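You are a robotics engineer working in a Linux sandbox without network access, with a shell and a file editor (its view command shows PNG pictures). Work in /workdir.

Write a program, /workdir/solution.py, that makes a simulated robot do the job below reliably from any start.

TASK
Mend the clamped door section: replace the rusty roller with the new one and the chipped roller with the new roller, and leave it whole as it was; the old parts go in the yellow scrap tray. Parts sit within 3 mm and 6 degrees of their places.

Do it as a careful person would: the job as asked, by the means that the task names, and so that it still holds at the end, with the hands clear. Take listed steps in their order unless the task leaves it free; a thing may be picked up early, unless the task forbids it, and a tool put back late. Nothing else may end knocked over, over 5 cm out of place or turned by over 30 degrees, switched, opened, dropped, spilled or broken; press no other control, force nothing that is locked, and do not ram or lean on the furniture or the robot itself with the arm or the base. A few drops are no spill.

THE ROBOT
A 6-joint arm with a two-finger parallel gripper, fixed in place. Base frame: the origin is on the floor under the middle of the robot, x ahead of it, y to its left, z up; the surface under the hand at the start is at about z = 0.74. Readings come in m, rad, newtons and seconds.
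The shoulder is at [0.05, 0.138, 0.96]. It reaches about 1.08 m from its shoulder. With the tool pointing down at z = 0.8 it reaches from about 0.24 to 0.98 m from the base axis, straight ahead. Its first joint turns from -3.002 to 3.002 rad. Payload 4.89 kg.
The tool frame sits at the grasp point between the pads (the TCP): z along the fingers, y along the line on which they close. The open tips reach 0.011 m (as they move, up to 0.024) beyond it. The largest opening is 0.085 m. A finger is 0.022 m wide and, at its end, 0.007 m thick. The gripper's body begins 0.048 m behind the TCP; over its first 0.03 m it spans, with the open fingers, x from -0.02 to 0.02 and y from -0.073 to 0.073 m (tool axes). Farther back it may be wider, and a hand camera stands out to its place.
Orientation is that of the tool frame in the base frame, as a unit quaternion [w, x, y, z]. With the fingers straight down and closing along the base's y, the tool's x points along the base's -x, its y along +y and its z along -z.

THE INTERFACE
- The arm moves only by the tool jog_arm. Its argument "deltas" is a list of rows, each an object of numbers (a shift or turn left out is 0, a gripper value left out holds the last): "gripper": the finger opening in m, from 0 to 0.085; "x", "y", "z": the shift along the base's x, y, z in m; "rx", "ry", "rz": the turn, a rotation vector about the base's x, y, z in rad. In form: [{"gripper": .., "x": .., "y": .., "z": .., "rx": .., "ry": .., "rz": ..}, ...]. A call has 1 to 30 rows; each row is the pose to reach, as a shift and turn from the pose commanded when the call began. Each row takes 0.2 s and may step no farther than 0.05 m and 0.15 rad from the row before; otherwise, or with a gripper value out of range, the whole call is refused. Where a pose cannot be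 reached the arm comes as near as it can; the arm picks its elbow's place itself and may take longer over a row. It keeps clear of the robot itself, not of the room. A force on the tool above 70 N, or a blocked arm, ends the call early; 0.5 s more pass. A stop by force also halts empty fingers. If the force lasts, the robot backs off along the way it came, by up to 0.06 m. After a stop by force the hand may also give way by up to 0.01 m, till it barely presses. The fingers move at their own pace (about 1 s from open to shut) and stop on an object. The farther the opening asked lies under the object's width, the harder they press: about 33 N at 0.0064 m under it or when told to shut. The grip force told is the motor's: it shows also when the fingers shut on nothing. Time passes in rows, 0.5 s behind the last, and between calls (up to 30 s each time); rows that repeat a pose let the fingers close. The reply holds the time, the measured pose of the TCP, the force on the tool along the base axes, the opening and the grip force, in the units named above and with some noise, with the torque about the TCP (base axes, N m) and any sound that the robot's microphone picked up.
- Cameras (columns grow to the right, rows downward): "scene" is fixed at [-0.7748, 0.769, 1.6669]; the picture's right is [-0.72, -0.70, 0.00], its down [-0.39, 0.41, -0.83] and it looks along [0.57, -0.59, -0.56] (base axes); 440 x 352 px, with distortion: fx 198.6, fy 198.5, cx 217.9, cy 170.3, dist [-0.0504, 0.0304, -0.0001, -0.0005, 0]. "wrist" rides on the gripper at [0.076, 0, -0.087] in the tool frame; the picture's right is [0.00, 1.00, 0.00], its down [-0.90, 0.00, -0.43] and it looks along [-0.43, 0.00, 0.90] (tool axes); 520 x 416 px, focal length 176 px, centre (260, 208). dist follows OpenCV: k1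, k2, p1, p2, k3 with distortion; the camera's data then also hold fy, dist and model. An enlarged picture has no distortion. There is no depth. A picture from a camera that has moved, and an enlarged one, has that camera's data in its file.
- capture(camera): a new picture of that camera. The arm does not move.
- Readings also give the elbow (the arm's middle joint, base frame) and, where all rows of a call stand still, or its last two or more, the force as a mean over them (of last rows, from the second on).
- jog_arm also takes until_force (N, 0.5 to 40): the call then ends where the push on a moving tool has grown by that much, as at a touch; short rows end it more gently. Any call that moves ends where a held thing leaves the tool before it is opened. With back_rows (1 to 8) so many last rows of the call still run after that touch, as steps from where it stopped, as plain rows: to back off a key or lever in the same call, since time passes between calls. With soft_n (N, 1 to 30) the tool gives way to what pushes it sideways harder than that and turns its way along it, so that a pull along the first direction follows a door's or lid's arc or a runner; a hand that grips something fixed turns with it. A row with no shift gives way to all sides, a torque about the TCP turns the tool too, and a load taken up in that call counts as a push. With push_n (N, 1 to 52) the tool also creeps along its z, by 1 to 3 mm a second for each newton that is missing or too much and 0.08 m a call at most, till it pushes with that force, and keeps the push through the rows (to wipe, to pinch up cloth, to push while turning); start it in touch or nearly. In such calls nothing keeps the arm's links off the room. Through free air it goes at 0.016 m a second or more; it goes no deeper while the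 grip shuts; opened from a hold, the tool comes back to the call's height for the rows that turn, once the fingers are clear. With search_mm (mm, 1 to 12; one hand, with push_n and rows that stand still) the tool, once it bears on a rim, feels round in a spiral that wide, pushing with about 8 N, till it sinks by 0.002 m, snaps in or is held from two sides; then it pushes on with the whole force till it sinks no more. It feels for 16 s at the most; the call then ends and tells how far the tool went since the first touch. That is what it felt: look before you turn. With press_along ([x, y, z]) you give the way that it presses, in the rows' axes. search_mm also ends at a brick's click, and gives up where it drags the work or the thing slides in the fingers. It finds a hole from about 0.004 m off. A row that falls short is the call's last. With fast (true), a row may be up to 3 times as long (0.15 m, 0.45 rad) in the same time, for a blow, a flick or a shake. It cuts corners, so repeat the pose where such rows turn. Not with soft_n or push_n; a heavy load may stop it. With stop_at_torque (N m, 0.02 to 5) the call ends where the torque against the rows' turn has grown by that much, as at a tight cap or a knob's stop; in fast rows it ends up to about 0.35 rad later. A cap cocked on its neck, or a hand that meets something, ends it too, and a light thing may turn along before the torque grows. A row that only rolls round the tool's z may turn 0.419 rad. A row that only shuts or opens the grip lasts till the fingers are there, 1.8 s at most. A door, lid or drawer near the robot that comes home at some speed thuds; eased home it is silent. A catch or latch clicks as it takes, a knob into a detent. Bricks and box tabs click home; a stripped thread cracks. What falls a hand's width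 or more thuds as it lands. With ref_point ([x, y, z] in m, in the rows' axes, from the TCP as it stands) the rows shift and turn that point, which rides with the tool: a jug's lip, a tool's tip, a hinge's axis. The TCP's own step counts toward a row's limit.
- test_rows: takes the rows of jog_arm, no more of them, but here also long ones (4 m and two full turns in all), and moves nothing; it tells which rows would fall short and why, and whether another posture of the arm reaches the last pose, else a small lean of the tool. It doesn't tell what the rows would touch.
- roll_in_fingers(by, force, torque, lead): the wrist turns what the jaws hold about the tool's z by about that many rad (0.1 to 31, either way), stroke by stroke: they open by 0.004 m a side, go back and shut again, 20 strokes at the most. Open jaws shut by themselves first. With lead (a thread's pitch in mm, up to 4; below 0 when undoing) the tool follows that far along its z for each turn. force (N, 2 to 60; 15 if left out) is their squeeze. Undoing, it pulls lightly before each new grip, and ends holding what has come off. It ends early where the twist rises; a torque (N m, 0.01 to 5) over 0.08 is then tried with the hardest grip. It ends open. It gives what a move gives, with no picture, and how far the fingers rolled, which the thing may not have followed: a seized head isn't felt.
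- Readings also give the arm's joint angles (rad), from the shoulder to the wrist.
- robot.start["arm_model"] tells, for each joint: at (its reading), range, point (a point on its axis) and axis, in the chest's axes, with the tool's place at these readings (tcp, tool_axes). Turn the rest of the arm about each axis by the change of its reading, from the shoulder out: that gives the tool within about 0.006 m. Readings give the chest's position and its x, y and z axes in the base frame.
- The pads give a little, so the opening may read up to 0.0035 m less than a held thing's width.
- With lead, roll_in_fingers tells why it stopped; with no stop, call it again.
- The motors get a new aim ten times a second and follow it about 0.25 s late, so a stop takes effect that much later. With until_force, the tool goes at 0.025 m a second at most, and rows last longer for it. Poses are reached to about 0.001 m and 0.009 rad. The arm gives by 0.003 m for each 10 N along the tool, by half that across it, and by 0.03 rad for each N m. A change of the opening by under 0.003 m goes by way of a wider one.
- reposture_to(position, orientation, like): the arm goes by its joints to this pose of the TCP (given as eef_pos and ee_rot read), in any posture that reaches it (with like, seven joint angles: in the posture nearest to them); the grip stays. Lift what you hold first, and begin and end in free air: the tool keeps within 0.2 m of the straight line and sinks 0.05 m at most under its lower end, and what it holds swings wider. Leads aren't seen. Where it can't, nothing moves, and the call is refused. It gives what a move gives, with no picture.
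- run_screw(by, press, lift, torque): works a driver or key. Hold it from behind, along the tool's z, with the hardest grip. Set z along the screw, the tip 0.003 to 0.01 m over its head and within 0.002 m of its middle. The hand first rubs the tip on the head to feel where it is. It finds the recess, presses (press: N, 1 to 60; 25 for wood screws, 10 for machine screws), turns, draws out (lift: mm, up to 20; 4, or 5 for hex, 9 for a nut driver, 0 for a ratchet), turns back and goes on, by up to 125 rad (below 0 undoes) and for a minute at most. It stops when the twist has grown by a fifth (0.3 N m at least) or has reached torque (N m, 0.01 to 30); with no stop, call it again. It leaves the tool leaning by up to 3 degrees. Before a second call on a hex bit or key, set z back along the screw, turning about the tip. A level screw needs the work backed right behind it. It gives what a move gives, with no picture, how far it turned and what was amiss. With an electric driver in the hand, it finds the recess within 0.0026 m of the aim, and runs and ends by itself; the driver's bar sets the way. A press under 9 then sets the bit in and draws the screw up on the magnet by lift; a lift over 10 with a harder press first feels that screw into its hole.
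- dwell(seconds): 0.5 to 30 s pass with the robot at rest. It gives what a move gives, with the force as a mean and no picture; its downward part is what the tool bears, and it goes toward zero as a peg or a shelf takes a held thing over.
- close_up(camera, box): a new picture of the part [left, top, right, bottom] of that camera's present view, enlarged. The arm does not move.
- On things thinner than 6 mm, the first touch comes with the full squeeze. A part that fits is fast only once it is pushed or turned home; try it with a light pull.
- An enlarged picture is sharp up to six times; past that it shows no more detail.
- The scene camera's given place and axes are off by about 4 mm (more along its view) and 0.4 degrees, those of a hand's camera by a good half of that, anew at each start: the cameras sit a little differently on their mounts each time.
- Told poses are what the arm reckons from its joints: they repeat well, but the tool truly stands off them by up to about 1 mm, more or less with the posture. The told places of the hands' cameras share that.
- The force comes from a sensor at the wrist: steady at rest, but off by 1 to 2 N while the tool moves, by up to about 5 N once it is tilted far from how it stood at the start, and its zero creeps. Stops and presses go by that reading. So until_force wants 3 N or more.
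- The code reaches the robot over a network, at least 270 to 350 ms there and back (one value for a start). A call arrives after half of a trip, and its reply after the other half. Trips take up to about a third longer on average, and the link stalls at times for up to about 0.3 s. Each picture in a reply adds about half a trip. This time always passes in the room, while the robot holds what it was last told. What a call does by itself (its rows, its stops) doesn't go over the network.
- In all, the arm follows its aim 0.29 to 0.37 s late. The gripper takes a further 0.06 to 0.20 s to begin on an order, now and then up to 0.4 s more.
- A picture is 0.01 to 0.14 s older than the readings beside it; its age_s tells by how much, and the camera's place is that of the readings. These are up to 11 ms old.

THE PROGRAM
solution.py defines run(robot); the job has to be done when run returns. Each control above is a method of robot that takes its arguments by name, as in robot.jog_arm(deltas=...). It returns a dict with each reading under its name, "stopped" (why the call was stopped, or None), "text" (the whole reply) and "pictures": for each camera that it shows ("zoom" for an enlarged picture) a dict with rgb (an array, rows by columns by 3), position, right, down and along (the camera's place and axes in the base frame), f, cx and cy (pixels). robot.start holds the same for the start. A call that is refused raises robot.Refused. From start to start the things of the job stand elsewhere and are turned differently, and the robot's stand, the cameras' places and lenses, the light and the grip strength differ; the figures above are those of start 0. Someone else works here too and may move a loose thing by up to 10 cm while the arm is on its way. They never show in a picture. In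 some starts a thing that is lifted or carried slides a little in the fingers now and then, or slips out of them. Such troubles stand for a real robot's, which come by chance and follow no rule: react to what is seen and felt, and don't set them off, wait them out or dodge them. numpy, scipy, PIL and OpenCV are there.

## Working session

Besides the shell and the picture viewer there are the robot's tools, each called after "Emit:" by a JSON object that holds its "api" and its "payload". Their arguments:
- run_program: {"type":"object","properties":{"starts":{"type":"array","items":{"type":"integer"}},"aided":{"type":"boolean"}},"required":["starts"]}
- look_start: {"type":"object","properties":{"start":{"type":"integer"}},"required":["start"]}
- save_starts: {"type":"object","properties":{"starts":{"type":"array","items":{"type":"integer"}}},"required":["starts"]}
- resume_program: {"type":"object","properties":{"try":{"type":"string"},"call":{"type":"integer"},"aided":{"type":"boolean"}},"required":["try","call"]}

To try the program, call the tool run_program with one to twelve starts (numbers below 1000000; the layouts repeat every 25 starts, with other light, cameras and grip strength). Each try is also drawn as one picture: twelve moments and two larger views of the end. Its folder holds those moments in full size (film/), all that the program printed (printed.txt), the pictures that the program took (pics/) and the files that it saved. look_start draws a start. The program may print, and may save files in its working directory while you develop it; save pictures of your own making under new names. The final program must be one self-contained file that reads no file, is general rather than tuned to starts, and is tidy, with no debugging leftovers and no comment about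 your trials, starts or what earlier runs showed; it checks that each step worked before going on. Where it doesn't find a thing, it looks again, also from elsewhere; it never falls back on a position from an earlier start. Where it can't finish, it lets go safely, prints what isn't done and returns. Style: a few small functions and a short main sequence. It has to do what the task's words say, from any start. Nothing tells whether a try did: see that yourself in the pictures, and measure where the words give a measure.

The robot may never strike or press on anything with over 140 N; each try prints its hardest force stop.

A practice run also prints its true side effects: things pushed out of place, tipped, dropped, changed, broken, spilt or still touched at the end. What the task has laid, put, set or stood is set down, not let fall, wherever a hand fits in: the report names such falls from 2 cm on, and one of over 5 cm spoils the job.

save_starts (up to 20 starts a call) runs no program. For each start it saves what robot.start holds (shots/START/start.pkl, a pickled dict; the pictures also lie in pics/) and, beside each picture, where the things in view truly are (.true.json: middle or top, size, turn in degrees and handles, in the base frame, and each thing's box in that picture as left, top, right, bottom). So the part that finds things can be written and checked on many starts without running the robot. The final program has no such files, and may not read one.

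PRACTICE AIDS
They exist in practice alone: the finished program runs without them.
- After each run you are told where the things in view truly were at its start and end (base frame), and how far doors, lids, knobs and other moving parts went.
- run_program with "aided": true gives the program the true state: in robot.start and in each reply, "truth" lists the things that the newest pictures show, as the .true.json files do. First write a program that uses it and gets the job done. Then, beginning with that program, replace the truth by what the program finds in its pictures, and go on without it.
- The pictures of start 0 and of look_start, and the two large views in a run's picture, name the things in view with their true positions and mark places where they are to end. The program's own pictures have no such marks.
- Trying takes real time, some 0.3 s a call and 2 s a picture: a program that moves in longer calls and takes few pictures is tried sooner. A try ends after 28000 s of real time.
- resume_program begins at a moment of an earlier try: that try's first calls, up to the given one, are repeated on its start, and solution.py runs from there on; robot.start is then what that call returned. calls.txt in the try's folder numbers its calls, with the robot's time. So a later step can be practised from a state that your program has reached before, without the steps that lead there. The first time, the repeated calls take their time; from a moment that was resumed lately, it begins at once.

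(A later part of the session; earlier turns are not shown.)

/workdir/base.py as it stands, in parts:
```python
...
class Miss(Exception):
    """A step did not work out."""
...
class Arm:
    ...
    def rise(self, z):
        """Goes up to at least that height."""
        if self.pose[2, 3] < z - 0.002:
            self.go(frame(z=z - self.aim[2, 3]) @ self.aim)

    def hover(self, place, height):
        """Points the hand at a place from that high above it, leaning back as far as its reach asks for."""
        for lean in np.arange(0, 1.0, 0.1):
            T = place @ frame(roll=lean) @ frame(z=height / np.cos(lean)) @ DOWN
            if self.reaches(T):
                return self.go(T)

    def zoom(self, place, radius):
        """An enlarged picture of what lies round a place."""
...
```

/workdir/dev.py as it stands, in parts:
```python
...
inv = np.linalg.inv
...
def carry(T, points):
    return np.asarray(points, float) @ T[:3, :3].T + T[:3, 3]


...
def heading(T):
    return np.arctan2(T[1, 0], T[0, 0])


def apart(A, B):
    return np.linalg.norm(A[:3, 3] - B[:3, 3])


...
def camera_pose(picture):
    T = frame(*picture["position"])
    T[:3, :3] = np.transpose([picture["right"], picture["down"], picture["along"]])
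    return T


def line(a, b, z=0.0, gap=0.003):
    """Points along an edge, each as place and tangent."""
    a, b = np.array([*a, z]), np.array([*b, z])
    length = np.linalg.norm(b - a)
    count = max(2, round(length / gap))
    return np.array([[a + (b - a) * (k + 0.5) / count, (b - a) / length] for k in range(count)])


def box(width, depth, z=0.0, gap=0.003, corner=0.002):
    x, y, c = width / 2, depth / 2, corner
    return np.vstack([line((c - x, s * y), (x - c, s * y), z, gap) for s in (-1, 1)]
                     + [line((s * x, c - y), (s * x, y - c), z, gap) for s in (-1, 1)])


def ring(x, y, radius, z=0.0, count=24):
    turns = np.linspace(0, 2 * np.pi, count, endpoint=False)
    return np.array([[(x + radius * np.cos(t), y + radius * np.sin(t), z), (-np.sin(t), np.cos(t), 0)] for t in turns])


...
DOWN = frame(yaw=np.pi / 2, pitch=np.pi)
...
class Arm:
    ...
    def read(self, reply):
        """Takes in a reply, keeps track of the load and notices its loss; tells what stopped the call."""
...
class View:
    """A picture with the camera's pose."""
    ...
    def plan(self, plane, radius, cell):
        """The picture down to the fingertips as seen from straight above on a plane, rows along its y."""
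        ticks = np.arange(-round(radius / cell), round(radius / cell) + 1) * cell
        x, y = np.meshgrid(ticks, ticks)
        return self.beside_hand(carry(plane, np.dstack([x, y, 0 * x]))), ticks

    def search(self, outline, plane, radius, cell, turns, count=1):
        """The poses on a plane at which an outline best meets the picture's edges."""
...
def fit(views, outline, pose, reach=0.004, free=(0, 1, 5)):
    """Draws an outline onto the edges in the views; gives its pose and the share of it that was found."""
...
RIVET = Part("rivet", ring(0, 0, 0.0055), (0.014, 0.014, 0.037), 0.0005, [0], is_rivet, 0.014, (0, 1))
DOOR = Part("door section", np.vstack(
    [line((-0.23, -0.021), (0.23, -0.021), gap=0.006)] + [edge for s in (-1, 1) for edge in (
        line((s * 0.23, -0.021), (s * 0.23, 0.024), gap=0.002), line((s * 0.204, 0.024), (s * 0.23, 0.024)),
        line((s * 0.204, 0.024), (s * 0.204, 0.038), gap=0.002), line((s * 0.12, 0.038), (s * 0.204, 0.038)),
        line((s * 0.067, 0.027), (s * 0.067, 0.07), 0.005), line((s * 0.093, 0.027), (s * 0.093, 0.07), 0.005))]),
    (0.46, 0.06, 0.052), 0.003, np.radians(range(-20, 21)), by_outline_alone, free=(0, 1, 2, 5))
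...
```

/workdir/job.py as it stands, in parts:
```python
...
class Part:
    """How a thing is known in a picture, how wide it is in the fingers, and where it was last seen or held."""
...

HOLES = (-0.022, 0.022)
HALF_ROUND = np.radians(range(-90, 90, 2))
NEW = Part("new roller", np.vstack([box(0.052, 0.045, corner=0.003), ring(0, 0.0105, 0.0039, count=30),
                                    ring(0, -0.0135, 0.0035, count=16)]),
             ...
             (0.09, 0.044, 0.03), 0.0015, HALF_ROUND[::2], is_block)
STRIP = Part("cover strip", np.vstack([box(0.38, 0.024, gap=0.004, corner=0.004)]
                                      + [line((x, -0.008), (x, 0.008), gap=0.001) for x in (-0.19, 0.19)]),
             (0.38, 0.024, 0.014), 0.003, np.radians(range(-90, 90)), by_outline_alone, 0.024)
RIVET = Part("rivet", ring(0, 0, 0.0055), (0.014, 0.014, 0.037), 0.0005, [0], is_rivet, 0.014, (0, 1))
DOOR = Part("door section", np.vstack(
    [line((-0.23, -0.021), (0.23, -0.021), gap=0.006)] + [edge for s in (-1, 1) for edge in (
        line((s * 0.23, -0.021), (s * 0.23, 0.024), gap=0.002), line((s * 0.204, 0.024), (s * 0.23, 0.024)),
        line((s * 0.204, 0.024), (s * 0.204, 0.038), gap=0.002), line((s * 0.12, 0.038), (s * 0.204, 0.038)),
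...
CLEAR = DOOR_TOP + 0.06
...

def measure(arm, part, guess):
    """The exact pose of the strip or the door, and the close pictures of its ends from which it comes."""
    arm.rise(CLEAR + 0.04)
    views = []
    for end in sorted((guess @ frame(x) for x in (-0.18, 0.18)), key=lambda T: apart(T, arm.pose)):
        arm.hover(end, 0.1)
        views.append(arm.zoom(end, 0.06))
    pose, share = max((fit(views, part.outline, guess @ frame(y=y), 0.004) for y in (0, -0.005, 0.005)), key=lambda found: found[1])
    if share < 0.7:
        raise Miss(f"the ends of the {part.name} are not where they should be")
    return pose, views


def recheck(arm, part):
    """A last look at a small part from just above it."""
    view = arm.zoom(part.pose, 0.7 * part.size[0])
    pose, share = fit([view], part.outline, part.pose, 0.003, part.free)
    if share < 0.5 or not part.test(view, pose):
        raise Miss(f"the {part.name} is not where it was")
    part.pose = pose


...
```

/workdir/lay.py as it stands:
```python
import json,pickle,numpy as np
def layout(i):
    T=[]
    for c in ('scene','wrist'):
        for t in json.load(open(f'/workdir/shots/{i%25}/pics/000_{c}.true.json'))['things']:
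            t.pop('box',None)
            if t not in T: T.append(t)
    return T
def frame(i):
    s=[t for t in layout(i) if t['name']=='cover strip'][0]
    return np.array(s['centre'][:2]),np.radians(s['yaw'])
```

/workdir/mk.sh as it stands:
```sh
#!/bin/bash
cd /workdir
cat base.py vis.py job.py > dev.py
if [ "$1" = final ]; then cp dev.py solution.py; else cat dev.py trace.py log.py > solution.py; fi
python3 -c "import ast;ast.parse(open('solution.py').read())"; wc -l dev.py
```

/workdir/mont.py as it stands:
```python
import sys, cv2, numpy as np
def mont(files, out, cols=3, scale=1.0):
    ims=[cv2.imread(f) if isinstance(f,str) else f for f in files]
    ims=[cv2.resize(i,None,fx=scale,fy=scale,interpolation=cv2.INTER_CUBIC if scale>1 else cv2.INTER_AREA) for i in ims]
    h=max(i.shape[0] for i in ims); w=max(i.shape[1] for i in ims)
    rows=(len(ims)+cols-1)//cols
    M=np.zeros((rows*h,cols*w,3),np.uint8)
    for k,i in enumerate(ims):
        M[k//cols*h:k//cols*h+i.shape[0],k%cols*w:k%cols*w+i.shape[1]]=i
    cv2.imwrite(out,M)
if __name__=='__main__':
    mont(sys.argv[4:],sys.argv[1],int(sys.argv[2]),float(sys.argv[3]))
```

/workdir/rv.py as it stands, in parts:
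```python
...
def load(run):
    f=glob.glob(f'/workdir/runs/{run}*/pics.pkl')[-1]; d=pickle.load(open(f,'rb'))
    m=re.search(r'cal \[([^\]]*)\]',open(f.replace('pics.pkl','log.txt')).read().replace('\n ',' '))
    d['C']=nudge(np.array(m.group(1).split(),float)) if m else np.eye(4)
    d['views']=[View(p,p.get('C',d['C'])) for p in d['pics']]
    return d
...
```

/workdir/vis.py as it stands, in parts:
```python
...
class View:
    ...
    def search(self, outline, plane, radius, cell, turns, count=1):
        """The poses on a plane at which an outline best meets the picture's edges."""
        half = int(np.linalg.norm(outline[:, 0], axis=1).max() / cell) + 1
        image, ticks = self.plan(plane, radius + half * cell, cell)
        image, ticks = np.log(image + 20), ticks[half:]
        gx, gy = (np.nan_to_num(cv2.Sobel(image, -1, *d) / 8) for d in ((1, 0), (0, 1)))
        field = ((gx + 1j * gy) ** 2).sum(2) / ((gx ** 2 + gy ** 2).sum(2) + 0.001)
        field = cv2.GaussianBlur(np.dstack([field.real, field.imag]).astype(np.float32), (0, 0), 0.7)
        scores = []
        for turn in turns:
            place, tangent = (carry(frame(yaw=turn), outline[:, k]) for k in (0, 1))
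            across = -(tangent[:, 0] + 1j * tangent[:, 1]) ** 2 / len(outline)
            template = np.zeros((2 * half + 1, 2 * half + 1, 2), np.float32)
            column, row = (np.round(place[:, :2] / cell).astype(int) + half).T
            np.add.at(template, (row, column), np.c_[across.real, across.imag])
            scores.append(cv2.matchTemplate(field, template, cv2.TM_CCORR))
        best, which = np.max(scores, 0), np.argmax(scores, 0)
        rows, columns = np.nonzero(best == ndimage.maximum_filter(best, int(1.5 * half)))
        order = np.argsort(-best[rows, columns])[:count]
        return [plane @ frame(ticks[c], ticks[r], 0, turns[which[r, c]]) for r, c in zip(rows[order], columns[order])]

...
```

```bash
cd /workdir && cat t14.py; echo ------; cat rv.py; echo ------; cat sm.py; echo -----; ls; ls runs | tail -30
```

```text
import dev
from rv import *
import lay,inspect,sys
src=inspect.getsource(View.edges)
import textwrap
def variant(k,floor):
    s=textwrap.dedent(src).replace('0.015 ** 2',f'max({floor}, {k} * np.median(slope[slope > 0])) ** 2'); ns={}; exec(s,dev.__dict__,ns); View.edges=ns['edges']
S2=np.vstack([line((-0.186,y),(0.186,y),z,0.004) for y,z in ((0.012,0),(-0.012,0),(-0.012,-0.014))]+[line((x,-0.008),(x,0.008),gap=0.0006) for x in (-0.19,0.19)])
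cases=[]
for f in sorted(glob.glob('runs/01[79]_start*/pics.pkl')):
    run=f.split('/')[1]; d=load(run); n=int(run.split('start')[1]); txt=open(f'runs/{run}/log.txt').read()
    c,y=lay.frame(n); true=frame(*c,0.792,y)
    for m in re.finditer(r'> measure (door|cover)(.*)',txt):
        ks=list(map(int,re.findall(r' pic(\d+)',txt[m.end():])))[:2]; vs=[d['views'][k] for k in ks]
        if m.group(1)=='door': cases.append(('door',run,vs,DOOR.outline,true))
        else:
            t=[t for k in ks for t in d['pics'][k]['truth'] if t['name']=='cover strip']
            if t: t=t[0]; cases.append(('strip%d'%(t['centre'][2]>0.78),run,vs,S2,frame(*t['centre'][:2],t['centre'][2]+0.007,np.radians(t['yaw']))))
    for m in list(re.finditer(r'> take rivet',txt))[:4]:
        k=int(re.findall(r' pic(\d+)',txt[m.end():])[0]); t=[t for t in d['pics'][k]['truth'] if t['name']=='push rivet']
        if t: t=min(t,key=lambda t:np.linalg.norm(t['centre']-d['pics'][k]['T'][:3,3])); cases.append(('rivet',run,[d['views'][k]],RIVET.outline,frame(*t['centre'][:2],0.803 if t['centre'][2]>0.775 else 0.781,y)))
    for m in list(re.finditer(r'< locate new roller\((\S+) (\S+) (\S+) y(\S+)\)',txt))[:4]:
        k=int(re.findall(r' pic(\d+)',txt[:m.end()])[-1]); x,yy,z,a=map(float,m.groups()); cases.append(('roller',run,[d['views'][k]],NEW.outline,d['D']@frame(x,yy,z,np.radians(a))))
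for k,floor in ((0,0.015),(2,0.01),(3,0.01)):
    variant(k,floor); R={}
    for kind,run,vs,O,P in cases:
        free=(0,1) if kind=='rivet' else (0,1,5)
        P0,s0=fit(vs,O,P,0.002,free); wrong=[]
        for dx,dy,da in ((0.006,0,0),(-0.006,0,0),(0,0.005,0),(0,-0.005,0),(0,0.0025,0.014),(0,-0.0025,0.014),(0,-0.0025,-0.014)):
            Q,s=fit(vs,O,P0@frame(dx,dy,0,da),0.003,free)
            if apart(Q,P0)>0.0015: wrong.append(s)
        R.setdefault(kind,[]).append((s0,max(wrong,default=0),apart(P0,P),run[-3:]))
    print('k',k)
    for kind,r in R.items():
        a=np.array([x[:3] for x in r]); print('  %-7s n%d right min %.2f (%s) p10 %.2f | wrong max %.2f | least gap %.2f | err max %.4f'%(kind,len(a),a[:,0].min(),r[a[:,0].argmin()][3],np.percentile(a[:,0],10),a[:,1].max(),(a[:,0]-a[:,1]).min(),a[:,2].max()))
------
from dev import *
import pickle,glob,re
from mont import mont
def load(run):
    f=glob.glob(f'/workdir/runs/{run}*/pics.pkl')[-1]; d=pickle.load(open(f,'rb'))
    m=re.search(r'cal \[([^\]]*)\]',open(f.replace('pics.pkl','log.txt')).read().replace('\n ',' '))
    d['C']=nudge(np.array(m.group(1).split(),float)) if m else np.eye(4)
    d['views']=[View(p,p.get('C',d['C'])) for p in d['pics']]
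    return d
def draw(v,items=(),label=''):
    im=v.rgb[...,::-1].astype(np.uint8).copy()
    for k,(o,P) in enumerate(items):
        for x,y in v.pixel(carry(P,o[:,0])):
            if abs(x)<3000 and abs(y)<3000: cv2.circle(im,(int(round(x)),int(round(y))),1,[(0,0,255),(0,255,0),(255,0,0)][k%3],-1)
    im=im[::-1,::-1].copy(); cv2.putText(im,str(label),(5,18),0,0.6,(255,0,255),2); return im
if __name__=='__main__':
    import sys
    d=load(sys.argv[1]); ks=list(map(int,sys.argv[2:])) or range(len(d['views']))
    ims=[draw(d['views'][k],label=k) for k in ks]
    mont(ims,'v/m.png',3 if len(ims)<10 else 4 if len(ims)<17 else 7,1 if len(ims)<10 else 0.75 if len(ims)<17 else 0.45)
------
"""Short account of a run's logs."""
import sys,glob,re,numpy as np
for f in sorted(glob.glob(f'/workdir/runs/{sys.argv[1]}_start*/log.txt')):
    L=open(f).read().splitlines(); print('==',f.split('/')[-2]); step=''; last=''
    for i,l in enumerate(L):
        if l.startswith('> '): step=l.split()[1]
        if l.lstrip().startswith('#') and ' t' in l[:20]: last=l.strip()
        if l.startswith('! '): print('  ',l[2:110],'|',last[:62])
        if 'search_mm' in l: print('   search in',step,l.strip()[:12], re.sub(r'.*\] ','',l)[:90])
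        if 'EXTRA' in l and 'search_mm' not in l: print('   extra',step,l.strip()[:10],l.split('EXTRA')[1][:110])
        m=re.search(r'HELD (.*) \[(.*)\] tilt (\S+) want (\S+)',l)
        if m:
            d=np.array(m.group(2).split(),float)
            if np.linalg.norm(d)>0.0023 or abs(float(m.group(3))-float(m.group(4)))>1: print('   slid',step,l.strip(),L[i-1].split()[:2])
-----
base.py
base0.py
base1.py
cal.pkl
cal.py
dat.py
dev.py
dev0.py
ex.py
job.py
job0.py
lay.py
lib0.py
log.py
mk.sh
mont.py
pics
runs
rv.py
shots
sm.py
solution.py
start0
t1.py
t10.py
t11.py
t12.py
t13.py
t14.py
t2.py
t3.py
t4.py
t5.py
t6.py
t7.py
t8.py
t9.py
tools.py
trace.py
v
vis.py
vis0.py
011_start112
012_start113
013_start113
014_start113
015_start113
016_start0
016_start114
016_start115
016_start116
016_start117
016_start118
016_start119
016_start135
017_start120
017_start121
017_start122
017_start123
017_start124
017_start125
017_start126
017_start127
018_start123
019_start128
019_start129
019_start130
019_start131
019_start132
019_start133
019_start134
019_start136
```

```bash
cd /workdir && cat > t15.py <<'E'
from rv import *
import lay
cases=[]
for f in sorted(glob.glob('runs/01[79]_start*/pics.pkl')):
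    run=f.split('/')[1]; d=load(run); n=int(run.split('start')[1]); txt=open(f'runs/{run}/log.txt').read()
    c,y=lay.frame(n); true=frame(*c,0.792,y)
    for m in re.finditer(r'> measure (door|cover)(.*)',txt):
        ks=list(map(int,re.findall(r' pic(\d+)',txt[m.end():])))[:2]; vs=[d['views'][k] for k in ks]
        if m.group(1)=='door': cases.append(('door',run,vs,true))
        else:
            t=[t for k in ks for t in d['pics'][k]['truth'] if t['name']=='cover strip']
            if t: t=t[0]; cases.append(('strip%d'%(t['centre'][2]>0.78),run,vs,frame(*t['centre'][:2],t['centre'][2]+0.007,np.radians(t['yaw']))))
    for m in list(re.finditer(r'> take rivet',txt))[:4]:
        k=int(re.findall(r' pic(\d+)',txt[m.end():])[0]); t=[t for t in d['pics'][k]['truth'] if t['name']=='push rivet']
        if t: t=min(t,key=lambda t:np.linalg.norm(t['centre']-d['pics'][k]['T'][:3,3])); cases.append(('rivet',run,[d['views'][k]],frame(*t['centre'][:2],0.803 if t['centre'][2]>0.775 else 0.781,y)))
pickle.dump([(k,r,[(v.picture,inv(camera_pose(v.picture))@v.camera) for v in vs],P) for k,r,vs,P in cases],open('cases.pkl','wb'))
ims=[]
for kind in ('strip0','strip1'):
    for k,run,vs,P in [c for c in cases if c[0]==kind][:9:3]:
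        v=vs[0]; x=0.175*np.sign(carry(inv(P),v.camera[:3,3])[0])
        im,t=v.plan(P@frame(x),0.03,0.00015); im=np.nan_to_num(im)[::-1,:,::-1].astype(np.uint8).copy()
        for yy in (-0.012,-0.006,0,0.006,0.012): cv2.line(im,(0,int(200-yy/0.00015)),(25,int(200-yy/0.00015)),(0,0,255),1)
        ims.append(im)
mont(ims,'v/m.png',3,1)
print(len(cases))
E
python3 t15.py
```

```text
97
```

View /workdir/v/m.png

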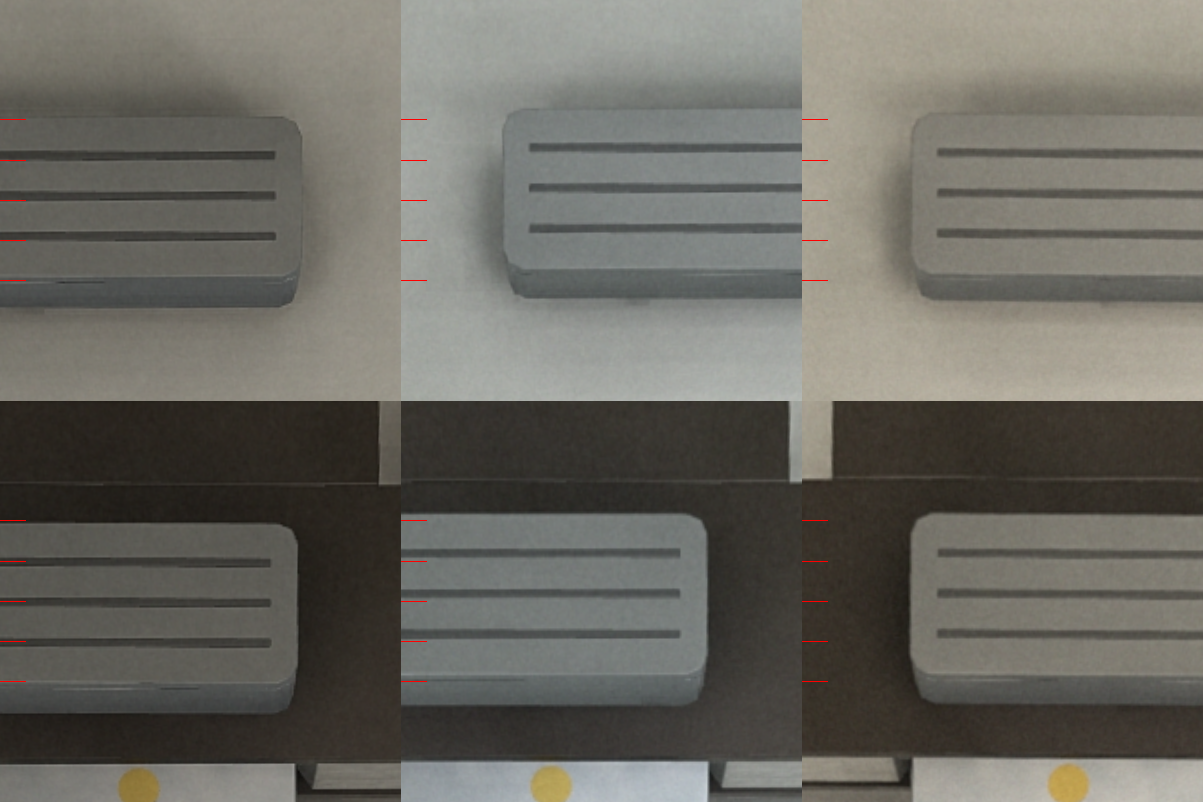

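```bash
cd /workdir && cat > t16.py <<'E'
from rv import *
import time
cases=[(k,r,[View(*a) for a in vs],P) for k,r,vs,P in pickle.load(open('cases.pkl','rb'))]
S3=np.vstack([box(0.38,0.024,gap=0.004,corner=0.004)]+[line((x,-0.008),(x,0.008),gap=0.0005) for x in (-0.19,0.19)]+[line((-0.184,y+s),(0.184,y+s),gap=0.008) for y in (-0.006,0,0.006) for s in (-0.0007,0.0007)])
R2=np.vstack([ring(0,0,0.0055),ring(0,0,0.007,-0.0015)[1:12]])
R3=np.vstack([ring(0,0,0.0055),ring(0,0,0.007,-0.0015)])
rng=np.random.default_rng(0)
def multi(vs,O,G,free):
    return max((fit(vs,O,G@frame(x,y),0.003,free) for x,y in product((0,-0.005,0.005),repeat=2)),key=lambda f:f[1])
for name,kinds,O in (('door',('door',),DOOR.outline),('S3',('strip0','strip1'),S3)):
  for kind in kinds:
    out=[]; t=time.time()
    for k,run,vs,P in cases:
        if k!=kind: continue
        P0,s0=fit(vs,O,P,0.002); bad=0; wrong=[0]
        for dx,dy,da in ((0.006,0,0),(-0.006,0,0),(0,0.005,0),(0,-0.005,0),(0,0.0025,0.014),(0,-0.0025,0.014),(0,-0.0025,-0.014)):
            Q,s=fit(vs,O,P0@frame(dx,dy,0,da),0.003)
            if apart(Q,P0)>0.0007 or abs(heading(inv(Q)@P0))>0.003: wrong.append(s)
        for i in range(2):
            Q,s=multi(vs,O,P0@frame(*rng.uniform(-0.007,0.007,2),0,rng.uniform(-0.012,0.012)),(0,1,5))
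            if apart(Q,P0)>0.0007 or abs(heading(inv(Q)@P0))>0.003: bad+=1; print('   bad',run,'%.2f %.2f'%(s,s0),np.round(carry(inv(P0),Q[:3,3]),4),round(heading(inv(Q)@P0),4))
        out.append((s0,max(wrong),bad,apart(P0,P)))
    a=np.array(out); print(name,kind,len(a),'right min %.2f p10 %.2f wrong max %.2f gap %.2f bad %d err %.4f'%(a[:,0].min(),np.percentile(a[:,0],10),a[:,1].max(),(a[:,0]-a[:,1]).min(),a[:,2].sum(),a[:,3].max()),'%.0fs'%(time.time()-t))
for name,O in (('R1',RIVET.outline),('R2',R2),('R3',R3)):
    out=[]
    for k,run,vs,P in cases:
        if k!='rivet': continue
        r=[fit(vs,O,P@frame(dx,dy),0.003,(0,1)) for dx,dy in ((0,0),(0.0015,0),(-0.0015,0),(0,0.0015),(0,-0.0015))]
        out.append((min(s for _,s in r),max(apart(Q,P) for Q,_ in r),np.median([apart(Q,P) for Q,_ in r]),max(apart(Q,r[0][0]) for Q,_ in r)))
    a=np.array(out); print(name,len(a),'share min %.2f p10 %.2f; err max %.4f med %.4f spread max %.4f p80 %.4f'%(a[:,0].min(),np.percentile(a[:,0],10),a[:,1].max(),np.median(a[:,2]),a[:,3].max(),np.percentile(a[:,3],80)))
E
python3 t16.py
```

```text
   bad 017_start120 0.78 0.99 [-0.      0.0016  0.    ] 0.008
   bad 017_start123 0.82 0.99 [-0.0001 -0.0017  0.    ] 0.0097
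   bad 017_start123 0.77 0.97 [ 0.0001 -0.0018  0.    ] -0.0092
   bad 019_start130 0.74 0.98 [-0.      0.0014  0.    ] -0.0074
door door 18 right min 0.83 p10 0.97 wrong max 0.83 gap 0.03 bad 4 err 0.0016 19s
   bad 017_start120 0.69 0.95 [ 0.     -0.0028  0.    ] 0.0173
   bad 017_start124 0.66 0.91 [-0.0001  0.0029  0.    ] -0.0188
   bad 017_start125 0.98 0.65 [-0.      0.0013  0.    ] -0.0001
   bad 017_start125 0.98 0.65 [-0.      0.0013  0.    ] -0.0001
   bad 019_start132 0.78 0.97 [0.     0.0026 0.    ] 0.0173
   bad 019_start136 0.80 0.97 [-0.      0.0007  0.    ] -0.0049
   bad 019_start136 0.72 0.97 [ 0.     -0.0028  0.    ] -0.0195
S3 strip0 10 right min 0.65 p10 0.88 wrong max 0.87 gap -0.17 bad 7 err 0.0018 16s
   bad 017_start120 0.77 0.99 [ 0.     -0.0062  0.    ] 0.0013
   bad 017_start124 0.65 0.86 [-0.0006 -0.0031  0.    ] 0.0195
   bad 019_start129 0.72 0.99 [ 0.     -0.0026  0.    ] -0.0167
   bad 019_start131 0.73 0.99 [-0.     -0.0028  0.    ] 0.0178
   bad 019_start132 0.88 0.98 [-0.0039  0.      0.    ] -0.0001
   bad 019_start134 0.71 0.95 [-0.0001 -0.0062  0.    ] 0.0018
   bad 019_start134 0.57 0.52 [-0.0002 -0.0106  0.    ] -0.0088
   bad 019_start134 0.59 0.52 [-0.0003 -0.0004  0.    ] 0.0102
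   bad 019_start134 0.57 0.43 [-0.    -0.003  0.   ] -0.0047
   bad 019_start134 0.51 0.43 [-0.     -0.0039  0.    ] -0.0102
   bad 019_start134 0.54 0.42 [-0.0005 -0.0045  0.    ] 0.0042
   bad 019_start134 0.59 0.42 [ 0.     -0.0046  0.    ] -0.015
   bad 019_start134 0.48 0.45 [-0.0005  0.0012  0.    ] -0.0115
   bad 019_start134 0.59 0.45 [-0.     -0.0019  0.    ] -0.002
   bad 019_start134 0.57 0.53 [-0.      0.0003  0.    ] 0.0163
   bad 019_start134 0.70 0.53 [ 0.     -0.0024  0.    ] -0.0002
S3 strip1 15 right min 0.42 p10 0.44 wrong max 0.89 gap -0.12 bad 16 err 0.0017 24s
R1 54 share min 0.31 p10 0.34; err max 0.0023 med 0.0008 spread max 0.0032 p80 0.0025
R2 54 share min 0.31 p10 0.38; err max 0.0021 med 0.0008 spread max 0.0025 p80 0.0021
R3 54 share min 0.33 p10 0.42; err max 0.0018 med 0.0007 spread max 0.0026 p80 0.0016
```

```bash
cd /workdir && cat > t17.py <<'E'
from rv import *
import time
cases=[(k,r,[View(*a) for a in vs],P) for k,r,vs,P in pickle.load(open('cases.pkl','rb'))]
S3=np.vstack([box(0.38,0.024,gap=0.004,corner=0.004)]+[line((x,-0.008),(x,0.008),gap=0.0008) for x in (-0.19,0.19)]+[line((-0.184,y+s),(0.184,y+s),gap=0.008) for y in (-0.006,0,0.006) for s in (-0.0007,0.0007)])
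rng=np.random.default_rng(0)
def meas(vs,O,guess,cell):
    ends={}
    for v in vs:
        x=0.18*np.sign(carry(inv(guess),v.camera[:3,3])[0])
        o=O-[(x,0,0),(0,0,0)]
        ends[x]=v.search(o[abs(o[:,0,0])<0.06],guess@frame(x),0.012,cell,[0])[0][:3,3]
    left,right=ends[-0.18],ends[0.18]
    S=frame(*(left+right)/2,np.arctan2(*(right-left)[1::-1]))
    return fit(vs,O,S,0.0012)+(S,)
for cell in (0.0004,0.0006):
 for name,kinds,O in (('door',('door',),DOOR.outline),('S3',('strip0','strip1'),S3)):
  for kind in kinds:
    out=[]; t=time.time()
    for k,run,vs,P in cases:
        if k!=kind: continue
        if abs(heading(inv(P)@vs[0].camera@inv(DOWN)))>5: pass
        for i in range(3):
            Q,s,S=meas(vs,O,P@frame(*rng.uniform(-0.007,0.007,2),0,rng.uniform(-0.012,0.012)),cell)
            out.append((s,apart(Q,P),abs(heading(inv(Q)@P)),apart(Q,S)))
            if s<0.8 or out[-1][1]>0.002 or out[-1][2]>0.004: print('   odd',run,'%.2f'%s,np.round(carry(inv(P),Q[:3,3]),4),round(heading(inv(Q)@P),4))
    a=np.array(out); print(cell,name,kind,len(a),'share min %.2f p10 %.2f err %.4f yaw %.4f search-fit %.4f'%(a[:,0].min(),np.percentile(a[:,0],10),*a[:,1:].max(0)),'%.0fs'%(time.time()-t))
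E
python3 t17.py
```

```text
0.0004 door door 54 share min 0.83 p10 0.96 err 0.0016 yaw 0.0019 search-fit 0.0005 7sTraceback (most recent call last):
  File "/workdir/t17.py", line 23, in <module>
    Q,s,S=meas(vs,O,P@frame(*rng.uniform(-0.007,0.007,2),0,rng.uniform(-0.012,0.012)),cell)
          ~~~~^^^^^^^^^^^^^^^^^^^^^^^^^^^^^^^^^^^^^^^^^^^^^^^^^^^^^^^^^^^^^^^^^^^^^^^^^^^^^
  File "/workdir/t17.py", line 12, in meas
    left,right=ends[-0.18],ends[0.18]
               ~~~~^^^^^^^
KeyError: -0.18
```

```bash
cd /workdir && sed -i 's/        if abs(heading(inv(P)@vs.*/        if len({np.sign(carry(inv(P),v.camera[:3,3])[0]) for v in vs})<2: print("skip",run,[np.round(carry(inv(P),v.camera[:3,3]),3) for v in vs]); continue/' t17.py && python3 t17.py
```

```text
0.0004 door door 54 share min 0.83 p10 0.96 err 0.0016 yaw 0.0019 search-fit 0.0005 7s
skip 019_start136 [array([ 0.001, -0.076,  0.372]), array([ 0.181, -0.08 ,  0.187])]
0.0004 S3 strip0 27 share min 0.92 p10 0.93 err 0.0018 yaw 0.0027 search-fit 0.0003 3s
   odd 019_start134 0.96 [-0.0007 -0.0002  0.    ] 0.0053
   odd 019_start134 0.97 [-0.0011 -0.0002  0.    ] 0.0053
   odd 019_start134 0.96 [-0.0011 -0.0002  0.    ] 0.0053
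   odd 019_start134 0.88 [-0.0013 -0.0001  0.    ] 0.0055
   odd 019_start134 0.89 [-0.0007 -0.0001  0.    ] 0.0055
   odd 019_start134 0.89 [-0.0007 -0.0001  0.    ] 0.0055
   odd 019_start134 0.61 [-0.0001 -0.0035  0.    ] -0.0028
   odd 019_start134 0.61 [-0.0001 -0.0035  0.    ] -0.0028
   odd 019_start134 0.57 [-0.0001 -0.0033  0.    ] -0.0047
   odd 019_start134 0.55 [ 0.    -0.009  0.   ] -0.0396
   odd 019_start134 0.57 [ 0.0001 -0.0028  0.    ] -0.0024
   odd 019_start134 0.57 [ 0.     -0.0089  0.    ] -0.0392
   odd 019_start134 0.59 [ 0.     -0.0029  0.    ] -0.0021
   odd 019_start134 0.60 [ 0.     -0.0092  0.    ] -0.0383
   odd 019_start134 0.59 [ 0.     -0.0029  0.    ] -0.0022
   odd 019_start134 0.59 [-0.0007 -0.0022  0.    ] -0.0009
   odd 019_start134 0.59 [-0.0007 -0.0022  0.    ] -0.0009
   odd 019_start134 0.59 [-0.0007 -0.0022  0.    ] -0.0009
   odd 019_start134 0.67 [-0.0008 -0.0024  0.    ] -0.0016
   odd 019_start134 0.67 [-0.0008 -0.0024  0.    ] -0.0015
   odd 019_start134 0.67 [-0.0008 -0.0024  0.    ] -0.0016
0.0004 S3 strip1 45 share min 0.55 p10 0.59 err 0.0092 yaw 0.0396 search-fit 0.0003 5s
0.0006 door door 54 share min 0.83 p10 0.96 err 0.0016 yaw 0.0019 search-fit 0.0005 4s
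   odd 017_start120 0.59 [-0.0012 -0.002   0.    ] -0.0162
   odd 017_start120 0.59 [-0.0011 -0.0024  0.    ] -0.0179
   odd 017_start121 0.67 [-0.     -0.0033  0.    ] -0.0203
   odd 019_start129 0.73 [ 0.0006 -0.0025  0.    ] -0.0214
   odd 019_start129 0.73 [ 0.0006 -0.0025  0.    ] -0.0214
   odd 019_start129 0.73 [ 0.0006 -0.0025  0.    ] -0.0214
   odd 019_start131 0.58 [-0.002  -0.0035  0.    ] -0.0203
   odd 019_start132 0.58 [-0.0002 -0.0027  0.    ] -0.0188
   odd 019_start134 0.71 [-0.0005 -0.0031  0.    ] -0.0192
   odd 019_start134 0.72 [-0.0005 -0.0031  0.    ] -0.0191
   odd 019_start134 0.72 [-0.0005 -0.0031  0.    ] -0.0191
skip 019_start136 [array([ 0.001, -0.076,  0.372]), array([ 0.181, -0.08 ,  0.187])]
0.0006 S3 strip0 27 share min 0.58 p10 0.59 err 0.0040 yaw 0.0214 search-fit 0.0012 2s
   odd 019_start134 0.96 [-0.0007 -0.0002  0.    ] 0.0053
   odd 019_start134 0.97 [-0.0011 -0.0002  0.    ] 0.0053
   odd 019_start134 0.96 [-0.0007 -0.0002  0.    ] 0.0053
   odd 019_start134 0.88 [-0.0013 -0.0001  0.    ] 0.0055
   odd 019_start134 0.88 [-0.0013 -0.0001  0.    ] 0.0055
   odd 019_start134 0.88 [-0.0013 -0.0001  0.    ] 0.0055
   odd 019_start134 0.61 [-0.0001 -0.0035  0.    ] -0.0028
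   odd 019_start134 0.61 [-0.0001 -0.0035  0.    ] -0.0028
   odd 019_start134 0.61 [-0.0001 -0.0035  0.    ] -0.0028
   odd 019_start134 0.57 [ 0.0001 -0.0028  0.    ] -0.0024
   odd 019_start134 0.57 [ 0.0001 -0.0028  0.    ] -0.0024
   odd 019_start134 0.57 [ 0.0001 -0.0028  0.    ] -0.0024
   odd 019_start134 0.59 [ 0.     -0.0029  0.    ] -0.0021
   odd 019_start134 0.51 [ 0.0001 -0.0032  0.    ] -0.0047
   odd 019_start134 0.59 [ 0.     -0.0029  0.    ] -0.0021
   odd 019_start134 0.59 [-0.0007 -0.0022  0.    ] -0.0009
   odd 019_start134 0.59 [-0.0007 -0.0022  0.    ] -0.0009
   odd 019_start134 0.59 [-0.0007 -0.0022  0.    ] -0.0009
   odd 019_start134 0.67 [-0.0008 -0.0024  0.    ] -0.0016
   odd 019_start134 0.59 [-0.0008 -0.0028  0.    ] 0.0013
   odd 019_start134 0.67 [-0.0008 -0.0024  0.    ] -0.0016
0.0006 S3 strip1 45 share min 0.51 p10 0.59 err 0.0035 yaw 0.0055 search-fit 0.0006 3s
```

```bash
cd /workdir && cp job.py job1.py && cp vis.py vis1.py && cp base.py base2.py && python3 - <<'E'
import re
s=open('vis.py').read()
s=s.replace("ndimage.maximum_filter(best, int(1.5 * half))","ndimage.maximum_filter(best, int(radius / cell / 4))")
open('vis.py','w').write(s)
s=open('job.py').read()
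s=s.replace('''STRIP = Part("cover strip", np.vstack([box(0.38, 0.024, gap=0.004, corner=0.004)]
                                      + [line((x, -0.008), (x, 0.008), gap=0.001) for x in (-0.19, 0.19)]),
             (0.38, 0.024, 0.014), 0.003, np.radians(range(-90, 90)), by_outline_alone, 0.024)
RIVET = Part("rivet", ring(0, 0, 0.0055), (0.014, 0.014, 0.037), 0.0005, [0], is_rivet, 0.014, (0, 1))
''','''STRIP = Part("cover strip", np.vstack(
    [box(0.38, 0.024, gap=0.004, corner=0.004)] + [line((x, -0.008), (x, 0.008), gap=0.0008) for x in (-0.19, 0.19)]
    + [line((-0.184, y + side), (0.184, y + side), gap=0.008) for y in GROOVES for side in (-0.0007, 0.0007)]),
    (0.38, 0.024, 0.014), 0.003, np.radians(range(-90, 90)), by_outline_alone, 0.024)
RIVET = Part("rivet", np.vstack([ring(0, 0, 0.0055), ring(0, 0, 0.007, -0.0015)]),
             (0.014, 0.014, 0.037), 0.0005, [0], is_rivet, 0.014, (0, 1))
''')
s=s.replace("HOLES = (-0.022, 0.022)\n","HOLES = (-0.022, 0.022)\nGROOVES = (-0.006, 0, 0.006)\n")
a=s.index('def measure('); b=s.index('def recheck(')
s=s[:a]+'''def spot_end(view, part, guess, x):
    """Where the point at x along the strip or the door is in a close picture."""
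    outline = part.outline - [(x, 0, 0), (0, 0, 0)]
    outline = outline[abs(outline[:, 0, 0]) < 0.06]
    found = [fit([view], outline, pose, 0.0012) for pose in view.search(outline, guess @ frame(x), 0.012, 0.0004, [0], 8)]
    return max(found, key=lambda pair: pair[1])[0][:3, 3]


def measure(arm, part, guess):
    """The exact pose of the strip or the door, and the close pictures of its ends from which it comes."""
    arm.rise(CLEAR + 0.04)
    views = {}
    for x in sorted((-0.18, 0.18), key=lambda x: apart(guess @ frame(x), arm.pose)):
        arm.hover(guess @ frame(x), 0.1)
        views[x] = arm.zoom(guess @ frame(x), 0.06)
    left, right = (spot_end(views[x], part, guess, x) for x in sorted(views))
    pose, share = fit(views.values(), part.outline, frame(*(left + right) / 2, np.arctan2(*(right - left)[1::-1])), 0.0012)
    if share < 0.7:
        raise Miss(f"the ends of the {part.name} are not where they should be")
    return pose, list(views.values())


'''+s[b:]
open('job.py','w').write(s)
E
./mk.sh; cat > t17.py <<'E'
from rv import *
import time
cases=[(k,r,[View(*a) for a in vs],P) for k,r,vs,P in pickle.load(open('cases.pkl','rb'))]
rng=np.random.default_rng(0)
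def meas(vs,part,guess):
    views={0.18*np.sign(carry(inv(guess),v.camera[:3,3])[0]):v for v in vs}
    left, right = (spot_end(views[x], part, guess, x) for x in sorted(views))
    S=frame(*(left+right)/2,np.arctan2(*(right-left)[1::-1]))
    return fit(vs,part.outline,S,0.0012)+(S,)
for name,kinds,O in (('door',('door',),DOOR),('S3',('strip0','strip1'),STRIP)):
  for kind in kinds:
    out=[]; t=time.time()
    for k,run,vs,P in cases:
        if k!=kind or run=='019_start134': continue
        if len({np.sign(carry(inv(P),v.camera[:3,3])[0]) for v in vs})<2: continue
        for i in range(5):
            Q,s,S=meas(vs,O,P@frame(*rng.uniform(-0.007,0.007,2),0,rng.uniform(-0.02,0.02)))
            out.append((s,apart(Q,P),abs(heading(inv(Q)@P)),apart(Q,S)))
            if s<0.8 or out[-1][1]>0.002 or out[-1][2]>0.004: print('   odd',run,'%.2f'%s,np.round(carry(inv(P),Q[:3,3]),4),round(heading(inv(Q)@P),4))
    a=np.array(out); print(name,kind,len(a),'share min %.2f p10 %.2f err %.4f yaw %.4f search-fit %.4f'%(a[:,0].min(),np.percentile(a[:,0],10),*a[:,1:].max(0)),'%.0fs'%(time.time()-t))
E
python3 t17.py; grep -n "refit_strip" -A75 runs/019_start134/log.txt | grep -v "^.*#.* jog" | cut -c1-200 | head -70
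```

```text
849 dev.py
door door 85 share min 0.83 p10 0.96 err 0.0016 yaw 0.0019 search-fit 0.0002 34s
S3 strip0 40 share min 0.92 p10 0.92 err 0.0018 yaw 0.0027 search-fit 0.0001 12s
S3 strip1 40 share min 0.90 p10 0.90 err 0.0017 yaw 0.0039 search-fit 0.0003 12s
433:> refit_strip
434-  > take_strip
435-    > locate (0.0000 0.0000 0.7920 y-0.0) cover strip(-0.0002 -0.2295 0.7541 y0.0)
438-      #240 pic52
439-      < fit [(-0.0012 -0.2322 0.7540 y0.1) 0.5788]
440-    < locate cover strip(-0.0012 -0.2322 0.7540 y0.1)
441-    > measure cover strip(-0.0012 -0.2322 0.7540 y0.1) (-0.0012 -0.2322 0.7540 y0.1)
443-      #242 pic53
445-      #244 pic54
446-      < fit [(-0.0001 -0.2344 0.7540 y0.1) 0.9199]
447-      < fit [(-0.0001 -0.2358 0.7540 y0.1) 0.6990]
448-      < fit [(-0.0001 -0.2268 0.7540 y1.1) 0.6923]
449-    < measure [(-0.0001 -0.2344 0.7540 y0.1) [. .]]
450-    > take cover strip(-0.0001 -0.2344 0.7540 y0.1) rel[0.    0.    0.012]lean0
459-  #253 pic55 cover s(0.0003 -0.0002 0.8190 y0.0)t0
460-  HELD cover strip [ 0.0003 -0.0004  0.0002] tilt 0 want 0
463-  > measure cover strip(0.0000 0.0004 0.8060 y-0.2) (0.0000 0.0000 0.8060 y-0.0)
466-    #258 pic56
468-    #260 pic57
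469-    < fit [(0.0003 0.0003 0.8060 y-0.3) 0.9506]
470-    < fit [(0.0002 -0.0046 0.8060 y-0.3) 0.9638]
471-    < fit [(0.0003 0.0057 0.8060 y-0.3) 0.7921]
472-  < measure [(0.0002 -0.0046 0.8060 y-0.3) [. .]]
473:! refit_strip Miss('the cover strip sits askew')
475:> refit_strip
476-  > take_strip
477-    > locate (0.0000 0.0000 0.7920 y-0.0) cover strip(0.0002 -0.0046 0.8060 y-0.3)
479-      #263 pic58
480-      < fit [(0.0001 0.0006 0.8060 y-0.4) 0.7897]
481-    < locate cover strip(0.0001 0.0006 0.8060 y-0.4)
482-    > measure cover strip(0.0001 0.0006 0.8060 y-0.4) (0.0001 0.0006 0.8060 y-0.4)
484-      #265 pic59
486-      #267 pic60
487-      < fit [(0.0003 0.0004 0.8060 y-0.3) 0.7913]
488-      < fit [(0.0002 -0.0044 0.8060 y-0.3) 0.6731]
489-      < fit [(-0.0002 0.0058 0.8060 y-0.3) 0.7916]
490-    < measure [(-0.0002 0.0058 0.8060 y-0.3) [. .]]
491-    > take cover strip(-0.0002 0.0058 0.8060 y-0.3) rel[0.    0.    0.012]lean0
500-  #276 pic61 cover s(0.0010 -0.0051 0.8190 y0.0)t0
501-  HELD cover strip [ 0.001  -0.0056  0.0005] tilt 0 want 0
504-  > measure cover strip(0.0001 0.0007 0.8170 y0.1) (0.0000 0.0000 0.8060 y-0.0)
507-    #281 pic62
509-    #283 pic63
510-    < fit [(0.0007 0.0004 0.8060 y0.0) 0.1828]
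511-    < fit [(0.0009 -0.0072 0.8060 y0.2) 0.4846]
512-    < fit [(0.0004 0.0053 0.8060 y0.2) 0.7200]
513-  < measure [(0.0004 0.0053 0.8060 y0.2) [. .]]
514:! refit_strip Miss('the cover strip sits askew')
516:> refit_strip
517-  > take_strip
518-    > locate (0.0000 0.0000 0.7920 y-0.0) cover strip(0.0004 0.0053 0.8060 y0.2)
520-      #286 pic64
521-      < fit [(0.0048 -0.0201 0.8060 y0.2) 0.7379]
522-    < locate cover strip(0.0048 -0.0201 0.8060 y0.2)
523-    > measure cover strip(0.0048 -0.0201 0.8060 y0.2) (0.0048 -0.0201 0.8060 y0.2)
525-      #288 pic65
527-      #290 pic66
528-      < fit [(0.0043 -0.0176 0.8060 y0.2) 0.5199]
529-      < fit [(0.0037 -0.0269 0.8060 y0.0) 0.3975]
530-      < fit [(0.0045 -0.0171 0.8060 y-0.0) 0.4907]
531-    ! measure Miss('the ends of the cover strip are not where they should be')
532-  ! take_strip Miss('the ends of the cover strip are not where they should be')
533:! refit_strip Miss('the ends of the cover strip are not where they should be')
535:> refit_strip
536-  > take_strip
537-    > locate (0.0000 0.0000 0.7920 y-0.0) cover strip(0.0048 -0.0201 0.8060 y0.2)
539-      #293 pic67
540-      < fit [(0.0050 -0.0188 0.8060 y0.1) 0.8415]
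541-    < locate cover strip(0.0050 -0.0188 0.8060 y0.1)
542-    > measure cover strip(0.0050 -0.0188 0.8060 y0.1) (0.0050 -0.0188 0.8060 y0.1)
```

```bash
cd /workdir && sed -n '450,462p;491,504p' runs/019_start134/log.txt | cut -c1-220; python3 - <<'E'
from rv import *
d=load('019_start134'); print(d['pics'][55]['truth']); print(np.degrees(heading(d['D'])))
import lay; print(lay.frame(134), np.degrees(lay.frame(134)[1]))
E
cat lay.py
```

```text
    > take cover strip(-0.0001 -0.2344 0.7540 y0.1) rel[0.    0.    0.012]lean0
      #245 t509 jog 19 (-0.0001 -0.2344 0.8519 y90.3) lean0 F(-0.7 -0.3 -0.2) w0.0384  
      #246 t511 jog 3 (-0.0001 -0.2341 0.8014 y90.1) lean0 F(-0.4 -0.6 -0.1) w0.0384  
      #247 t514 jog 13 until_force=6 (0.0000 -0.2344 0.7664 y90.1) lean0 F(-0.1 -0.6 -0.1) w0.0384  
      #248 t516 jog 3 (0.0000 -0.2344 0.7666 y90.1) lean0 F(-0.5 -0.9 0.5) w0.0239  
    #249 t519 jog 8 until_force=35 (-0.0003 -0.2342 0.7863 y90.1) lean0 F(-0.4 -0.5 -0.9) w0.0239  
  #250 t520 jog 3 (-0.0003 -0.2347 0.8520 y90.1) lean0 F(-0.4 -0.7 -0.9) w0.0239  
  #251 t523 jog 7 (0.0001 0.0004 0.8516 y90.1) lean0 F(0.0 -0.6 -1.2) w0.0239  
  #252 t524 jog 2 (0.0000 0.0002 0.8384 y90.1) lean0 F(-0.4 -0.5 -0.9) w0.0239  
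  #253 pic55 cover s(0.0003 -0.0002 0.8190 y0.0)t0
  HELD cover strip [ 0.0003 -0.0004  0.0002] tilt 0 want 0
  #254 t529 jog 20 until_force=12 (0.0001 0.0004 0.8186 y89.8) lean0 F(-0.6 -0.5 1.0) w0.0239 stopped in row 20: the force on the tool changed heard: snap 
  #255 t531 jog 3 (0.0001 0.0004 0.8186 y89.8) lean0 F(-0.5 -0.4 0.2) w0.0379  
    > take cover strip(-0.0002 0.0058 0.8060 y-0.3) rel[0.    0.    0.012]lean0
      #268 t557 jog 17 (-0.0005 0.0062 0.8536 y89.7) lean0 F(-0.4 -0.7 0.4) w0.0384  
      #269 t559 jog 2 (-0.0007 0.0063 0.8536 y89.7) lean0 F(-0.6 -0.5 0.3) w0.0384  
      #270 t562 jog 13 until_force=6 (-0.0003 0.0053 0.8177 y89.7) lean0 F(-0.6 -0.8 0.0) w0.0379  
      #271 t564 jog 3 (-0.0004 0.0007 0.8185 y89.7) lean1 F(-0.3 -17.2 4.4) w0.0239  
    #272 t567 jog 8 until_force=35 (-0.0001 0.0055 0.8373 y89.7) lean0 F(-0.4 -0.6 -0.9) w0.0239  heard: pop, pop, pop 
  #273 t568 jog 2 (-0.0000 0.0054 0.8517 y89.7) lean0 F(-0.2 -0.4 -0.8) w0.0239  
  #274 t570 jog 2 (-0.0002 -0.0059 0.8517 y89.7) lean0 F(-0.8 -0.1 -0.6) w0.0239  
  #275 t571 jog 2 (-0.0001 -0.0047 0.8380 y90.3) lean0 F(-0.4 -0.5 -0.6) w0.0239  
  #276 pic61 cover s(0.0010 -0.0051 0.8190 y0.0)t0
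  HELD cover strip [ 0.001  -0.0056  0.0005] tilt 0 want 0
  #277 t575 jog 20 until_force=12 (-0.0000 -0.0045 0.8295 y90.1) lean0 F(-0.5 -0.4 0.4) w0.0239 stopped in row 13: the force on the tool changed heard: snap, snap 
  #278 t576 jog 3 (-0.0001 -0.0053 0.8294 y90.1) lean1 F(-0.7 -0.6 0.1) w0.0384  
  > measure cover strip(0.0001 0.0007 0.8170 y0.1) (0.0000 0.0000 0.8060 y-0.0)
[{'name': 'new roller', 'centre': [0.714, 0.453, 0.777], 'size': [0.052, 0.045, 0.019], 'yaw': -46.0, 'tilt': 0, 'foot_top_z': [0.768, 0.787]}, {'name': 'new roller', 'centre': [0.48, 0.686, 0.777], 'size': [0.052, 0.045, 0.019], 'yaw': -45.0, 'tilt': 0, 'foot_top_z': [0.768, 0.787]}, {'name': 'cover strip', 'centre': [0.604, 0.576, 0.819], 'size': [0.38, 0.024, 0.014], 'yaw': -45.0, 'tilt': 0, 'foot_top_z': [0.812, 0.826]}, {'name': 'rusty roller', 'centre': [0.879, 0.302, 0.753], 'size': [0.052, 0.045, 0.019], 'yaw': -66.0, 'tilt': 0, 'foot_top_z': [0.744, 0.763]}, {'name': 'yellow scrap tray', 'top': [0.849, 0.288, 0.744], 'size': [0.12, 0.16], 'yaw': -65.0}, {'name': 'new roller wheel', 'centre': [0.704, 0.443, 0.777], 'moves': 'turns', 'axis': [0.0, 0.0, 1.0], 'pivot': [0.704, 0.443, 0.777], 'now': -0.5, 'shut_open': [0.0, 360.0]}, {'name': 'leaflet', 'centre': [0.83, 0.759, 0.875], 'size': [0.42, 0.183, 0.27], 'yaw': -48.0, 'tilt': 0, 'foot_top_z': [0.74, 1.01]}, {'name': 'yellow scrap tray', 'centre': [0.849, 0.288, 0.755], 'size': [0.13, 0.17, 0.03], 'yaw': -65.0, 'tilt': 0, 'foot_top_z': [0.74, 0.77]}]
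-45.02694954090681
(array([0.605, 0.576]), np.float64(-0.7853981633974483)) -45.0
import json,pickle,numpy as np
def layout(i):
    T=[]
    for c in ('scene','wrist'):
        for t in json.load(open(f'/workdir/shots/{i%25}/pics/000_{c}.true.json'))['things']:
            t.pop('box',None)
            if t not in T: T.append(t)
    return T
def frame(i):
    s=[t for t in layout(i) if t['name']=='cover strip'][0]
    return np.array(s['centre'][:2]),np.radians(s['yaw'])
```

```bash
cd /workdir && python3 - <<'E'
import lay,collections
names=collections.Counter()
for i in range(25):
    for t in lay.layout(i): names[(t['name'],tuple(sorted(t)))]+=1
for k,v in names.most_common(40): print(v,k)
for t in lay.layout(0): print(t)
E
```

```text
50 ('new roller', ('centre', 'foot_top_z', 'name', 'size', 'tilt', 'yaw'))
25 ('cover strip', ('centre', 'foot_top_z', 'name', 'size', 'tilt', 'yaw'))
25 ('yellow scrap tray', ('name', 'size', 'top', 'yaw'))
22 ('rusty roller', ('centre', 'foot_top_z', 'name', 'size', 'tilt', 'yaw'))
19 ('chipped roller', ('centre', 'foot_top_z', 'name', 'size', 'tilt', 'yaw'))
8 ('rusty roller wheel', ('axis', 'centre', 'moves', 'name', 'now', 'pivot', 'shut_open'))
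6 ('chipped roller wheel', ('axis', 'centre', 'moves', 'name', 'now', 'pivot', 'shut_open'))
4 ('end block', ('centre', 'foot_top_z', 'name', 'size', 'tilt', 'yaw'))
4 ('new roller wheel', ('axis', 'centre', 'moves', 'name', 'now', 'pivot', 'shut_open'))
3 ('side plate', ('centre', 'foot_top_z', 'name', 'size', 'tilt', 'yaw'))
2 ('yellow scrap tray', ('centre', 'foot_top_z', 'name', 'size', 'tilt', 'yaw'))
2 ('axle cap', ('centre', 'foot_top_z', 'name', 'size', 'tilt', 'yaw'))
2 ('spacer ring', ('centre', 'foot_top_z', 'name', 'size', 'tilt', 'yaw'))
2 ('plate rest', ('centre', 'foot_top_z', 'name', 'size', 'tilt', 'yaw'))
1 ('leaflet', ('centre', 'foot_top_z', 'name', 'size', 'tilt', 'yaw'))
1 ('grease tub', ('centre', 'foot_top_z', 'name', 'size', 'tilt', 'yaw'))
1 ('knurled nut', ('centre', 'foot_top_z', 'name', 'size', 'tilt', 'yaw'))
1 ('grooved wheel', ('centre', 'foot_top_z', 'name', 'size', 'tilt', 'yaw'))
1 ('sweeper brush', ('centre', 'foot_top_z', 'name', 'size', 'tilt', 'yaw'))
1 ('flanged bush', ('centre', 'foot_top_z', 'name', 'size', 'tilt', 'yaw'))
{'name': 'new roller', 'centre': [0.463, 0.593, 0.749], 'size': [0.052, 0.045, 0.019], 'yaw': -2.0, 'tilt': 0, 'foot_top_z': [0.74, 0.759]}
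{'name': 'new roller', 'centre': [0.496, 0.736, 0.749], 'size': [0.052, 0.045, 0.019], 'yaw': 108.0, 'tilt': 0, 'foot_top_z': [0.74, 0.759]}
{'name': 'cover strip', 'centre': [0.675, 0.506, 0.799], 'size': [0.38, 0.024, 0.014], 'yaw': -45.0, 'tilt': 0, 'foot_top_z': [0.792, 0.806]}
{'name': 'rusty roller', 'centre': [0.551, 0.615, 0.777], 'size': [0.052, 0.045, 0.019], 'yaw': -45.0, 'tilt': 0, 'foot_top_z': [0.768, 0.787]}
{'name': 'yellow scrap tray', 'top': [0.966, 0.304, 0.744], 'size': [0.12, 0.16], 'yaw': -31.0}
```

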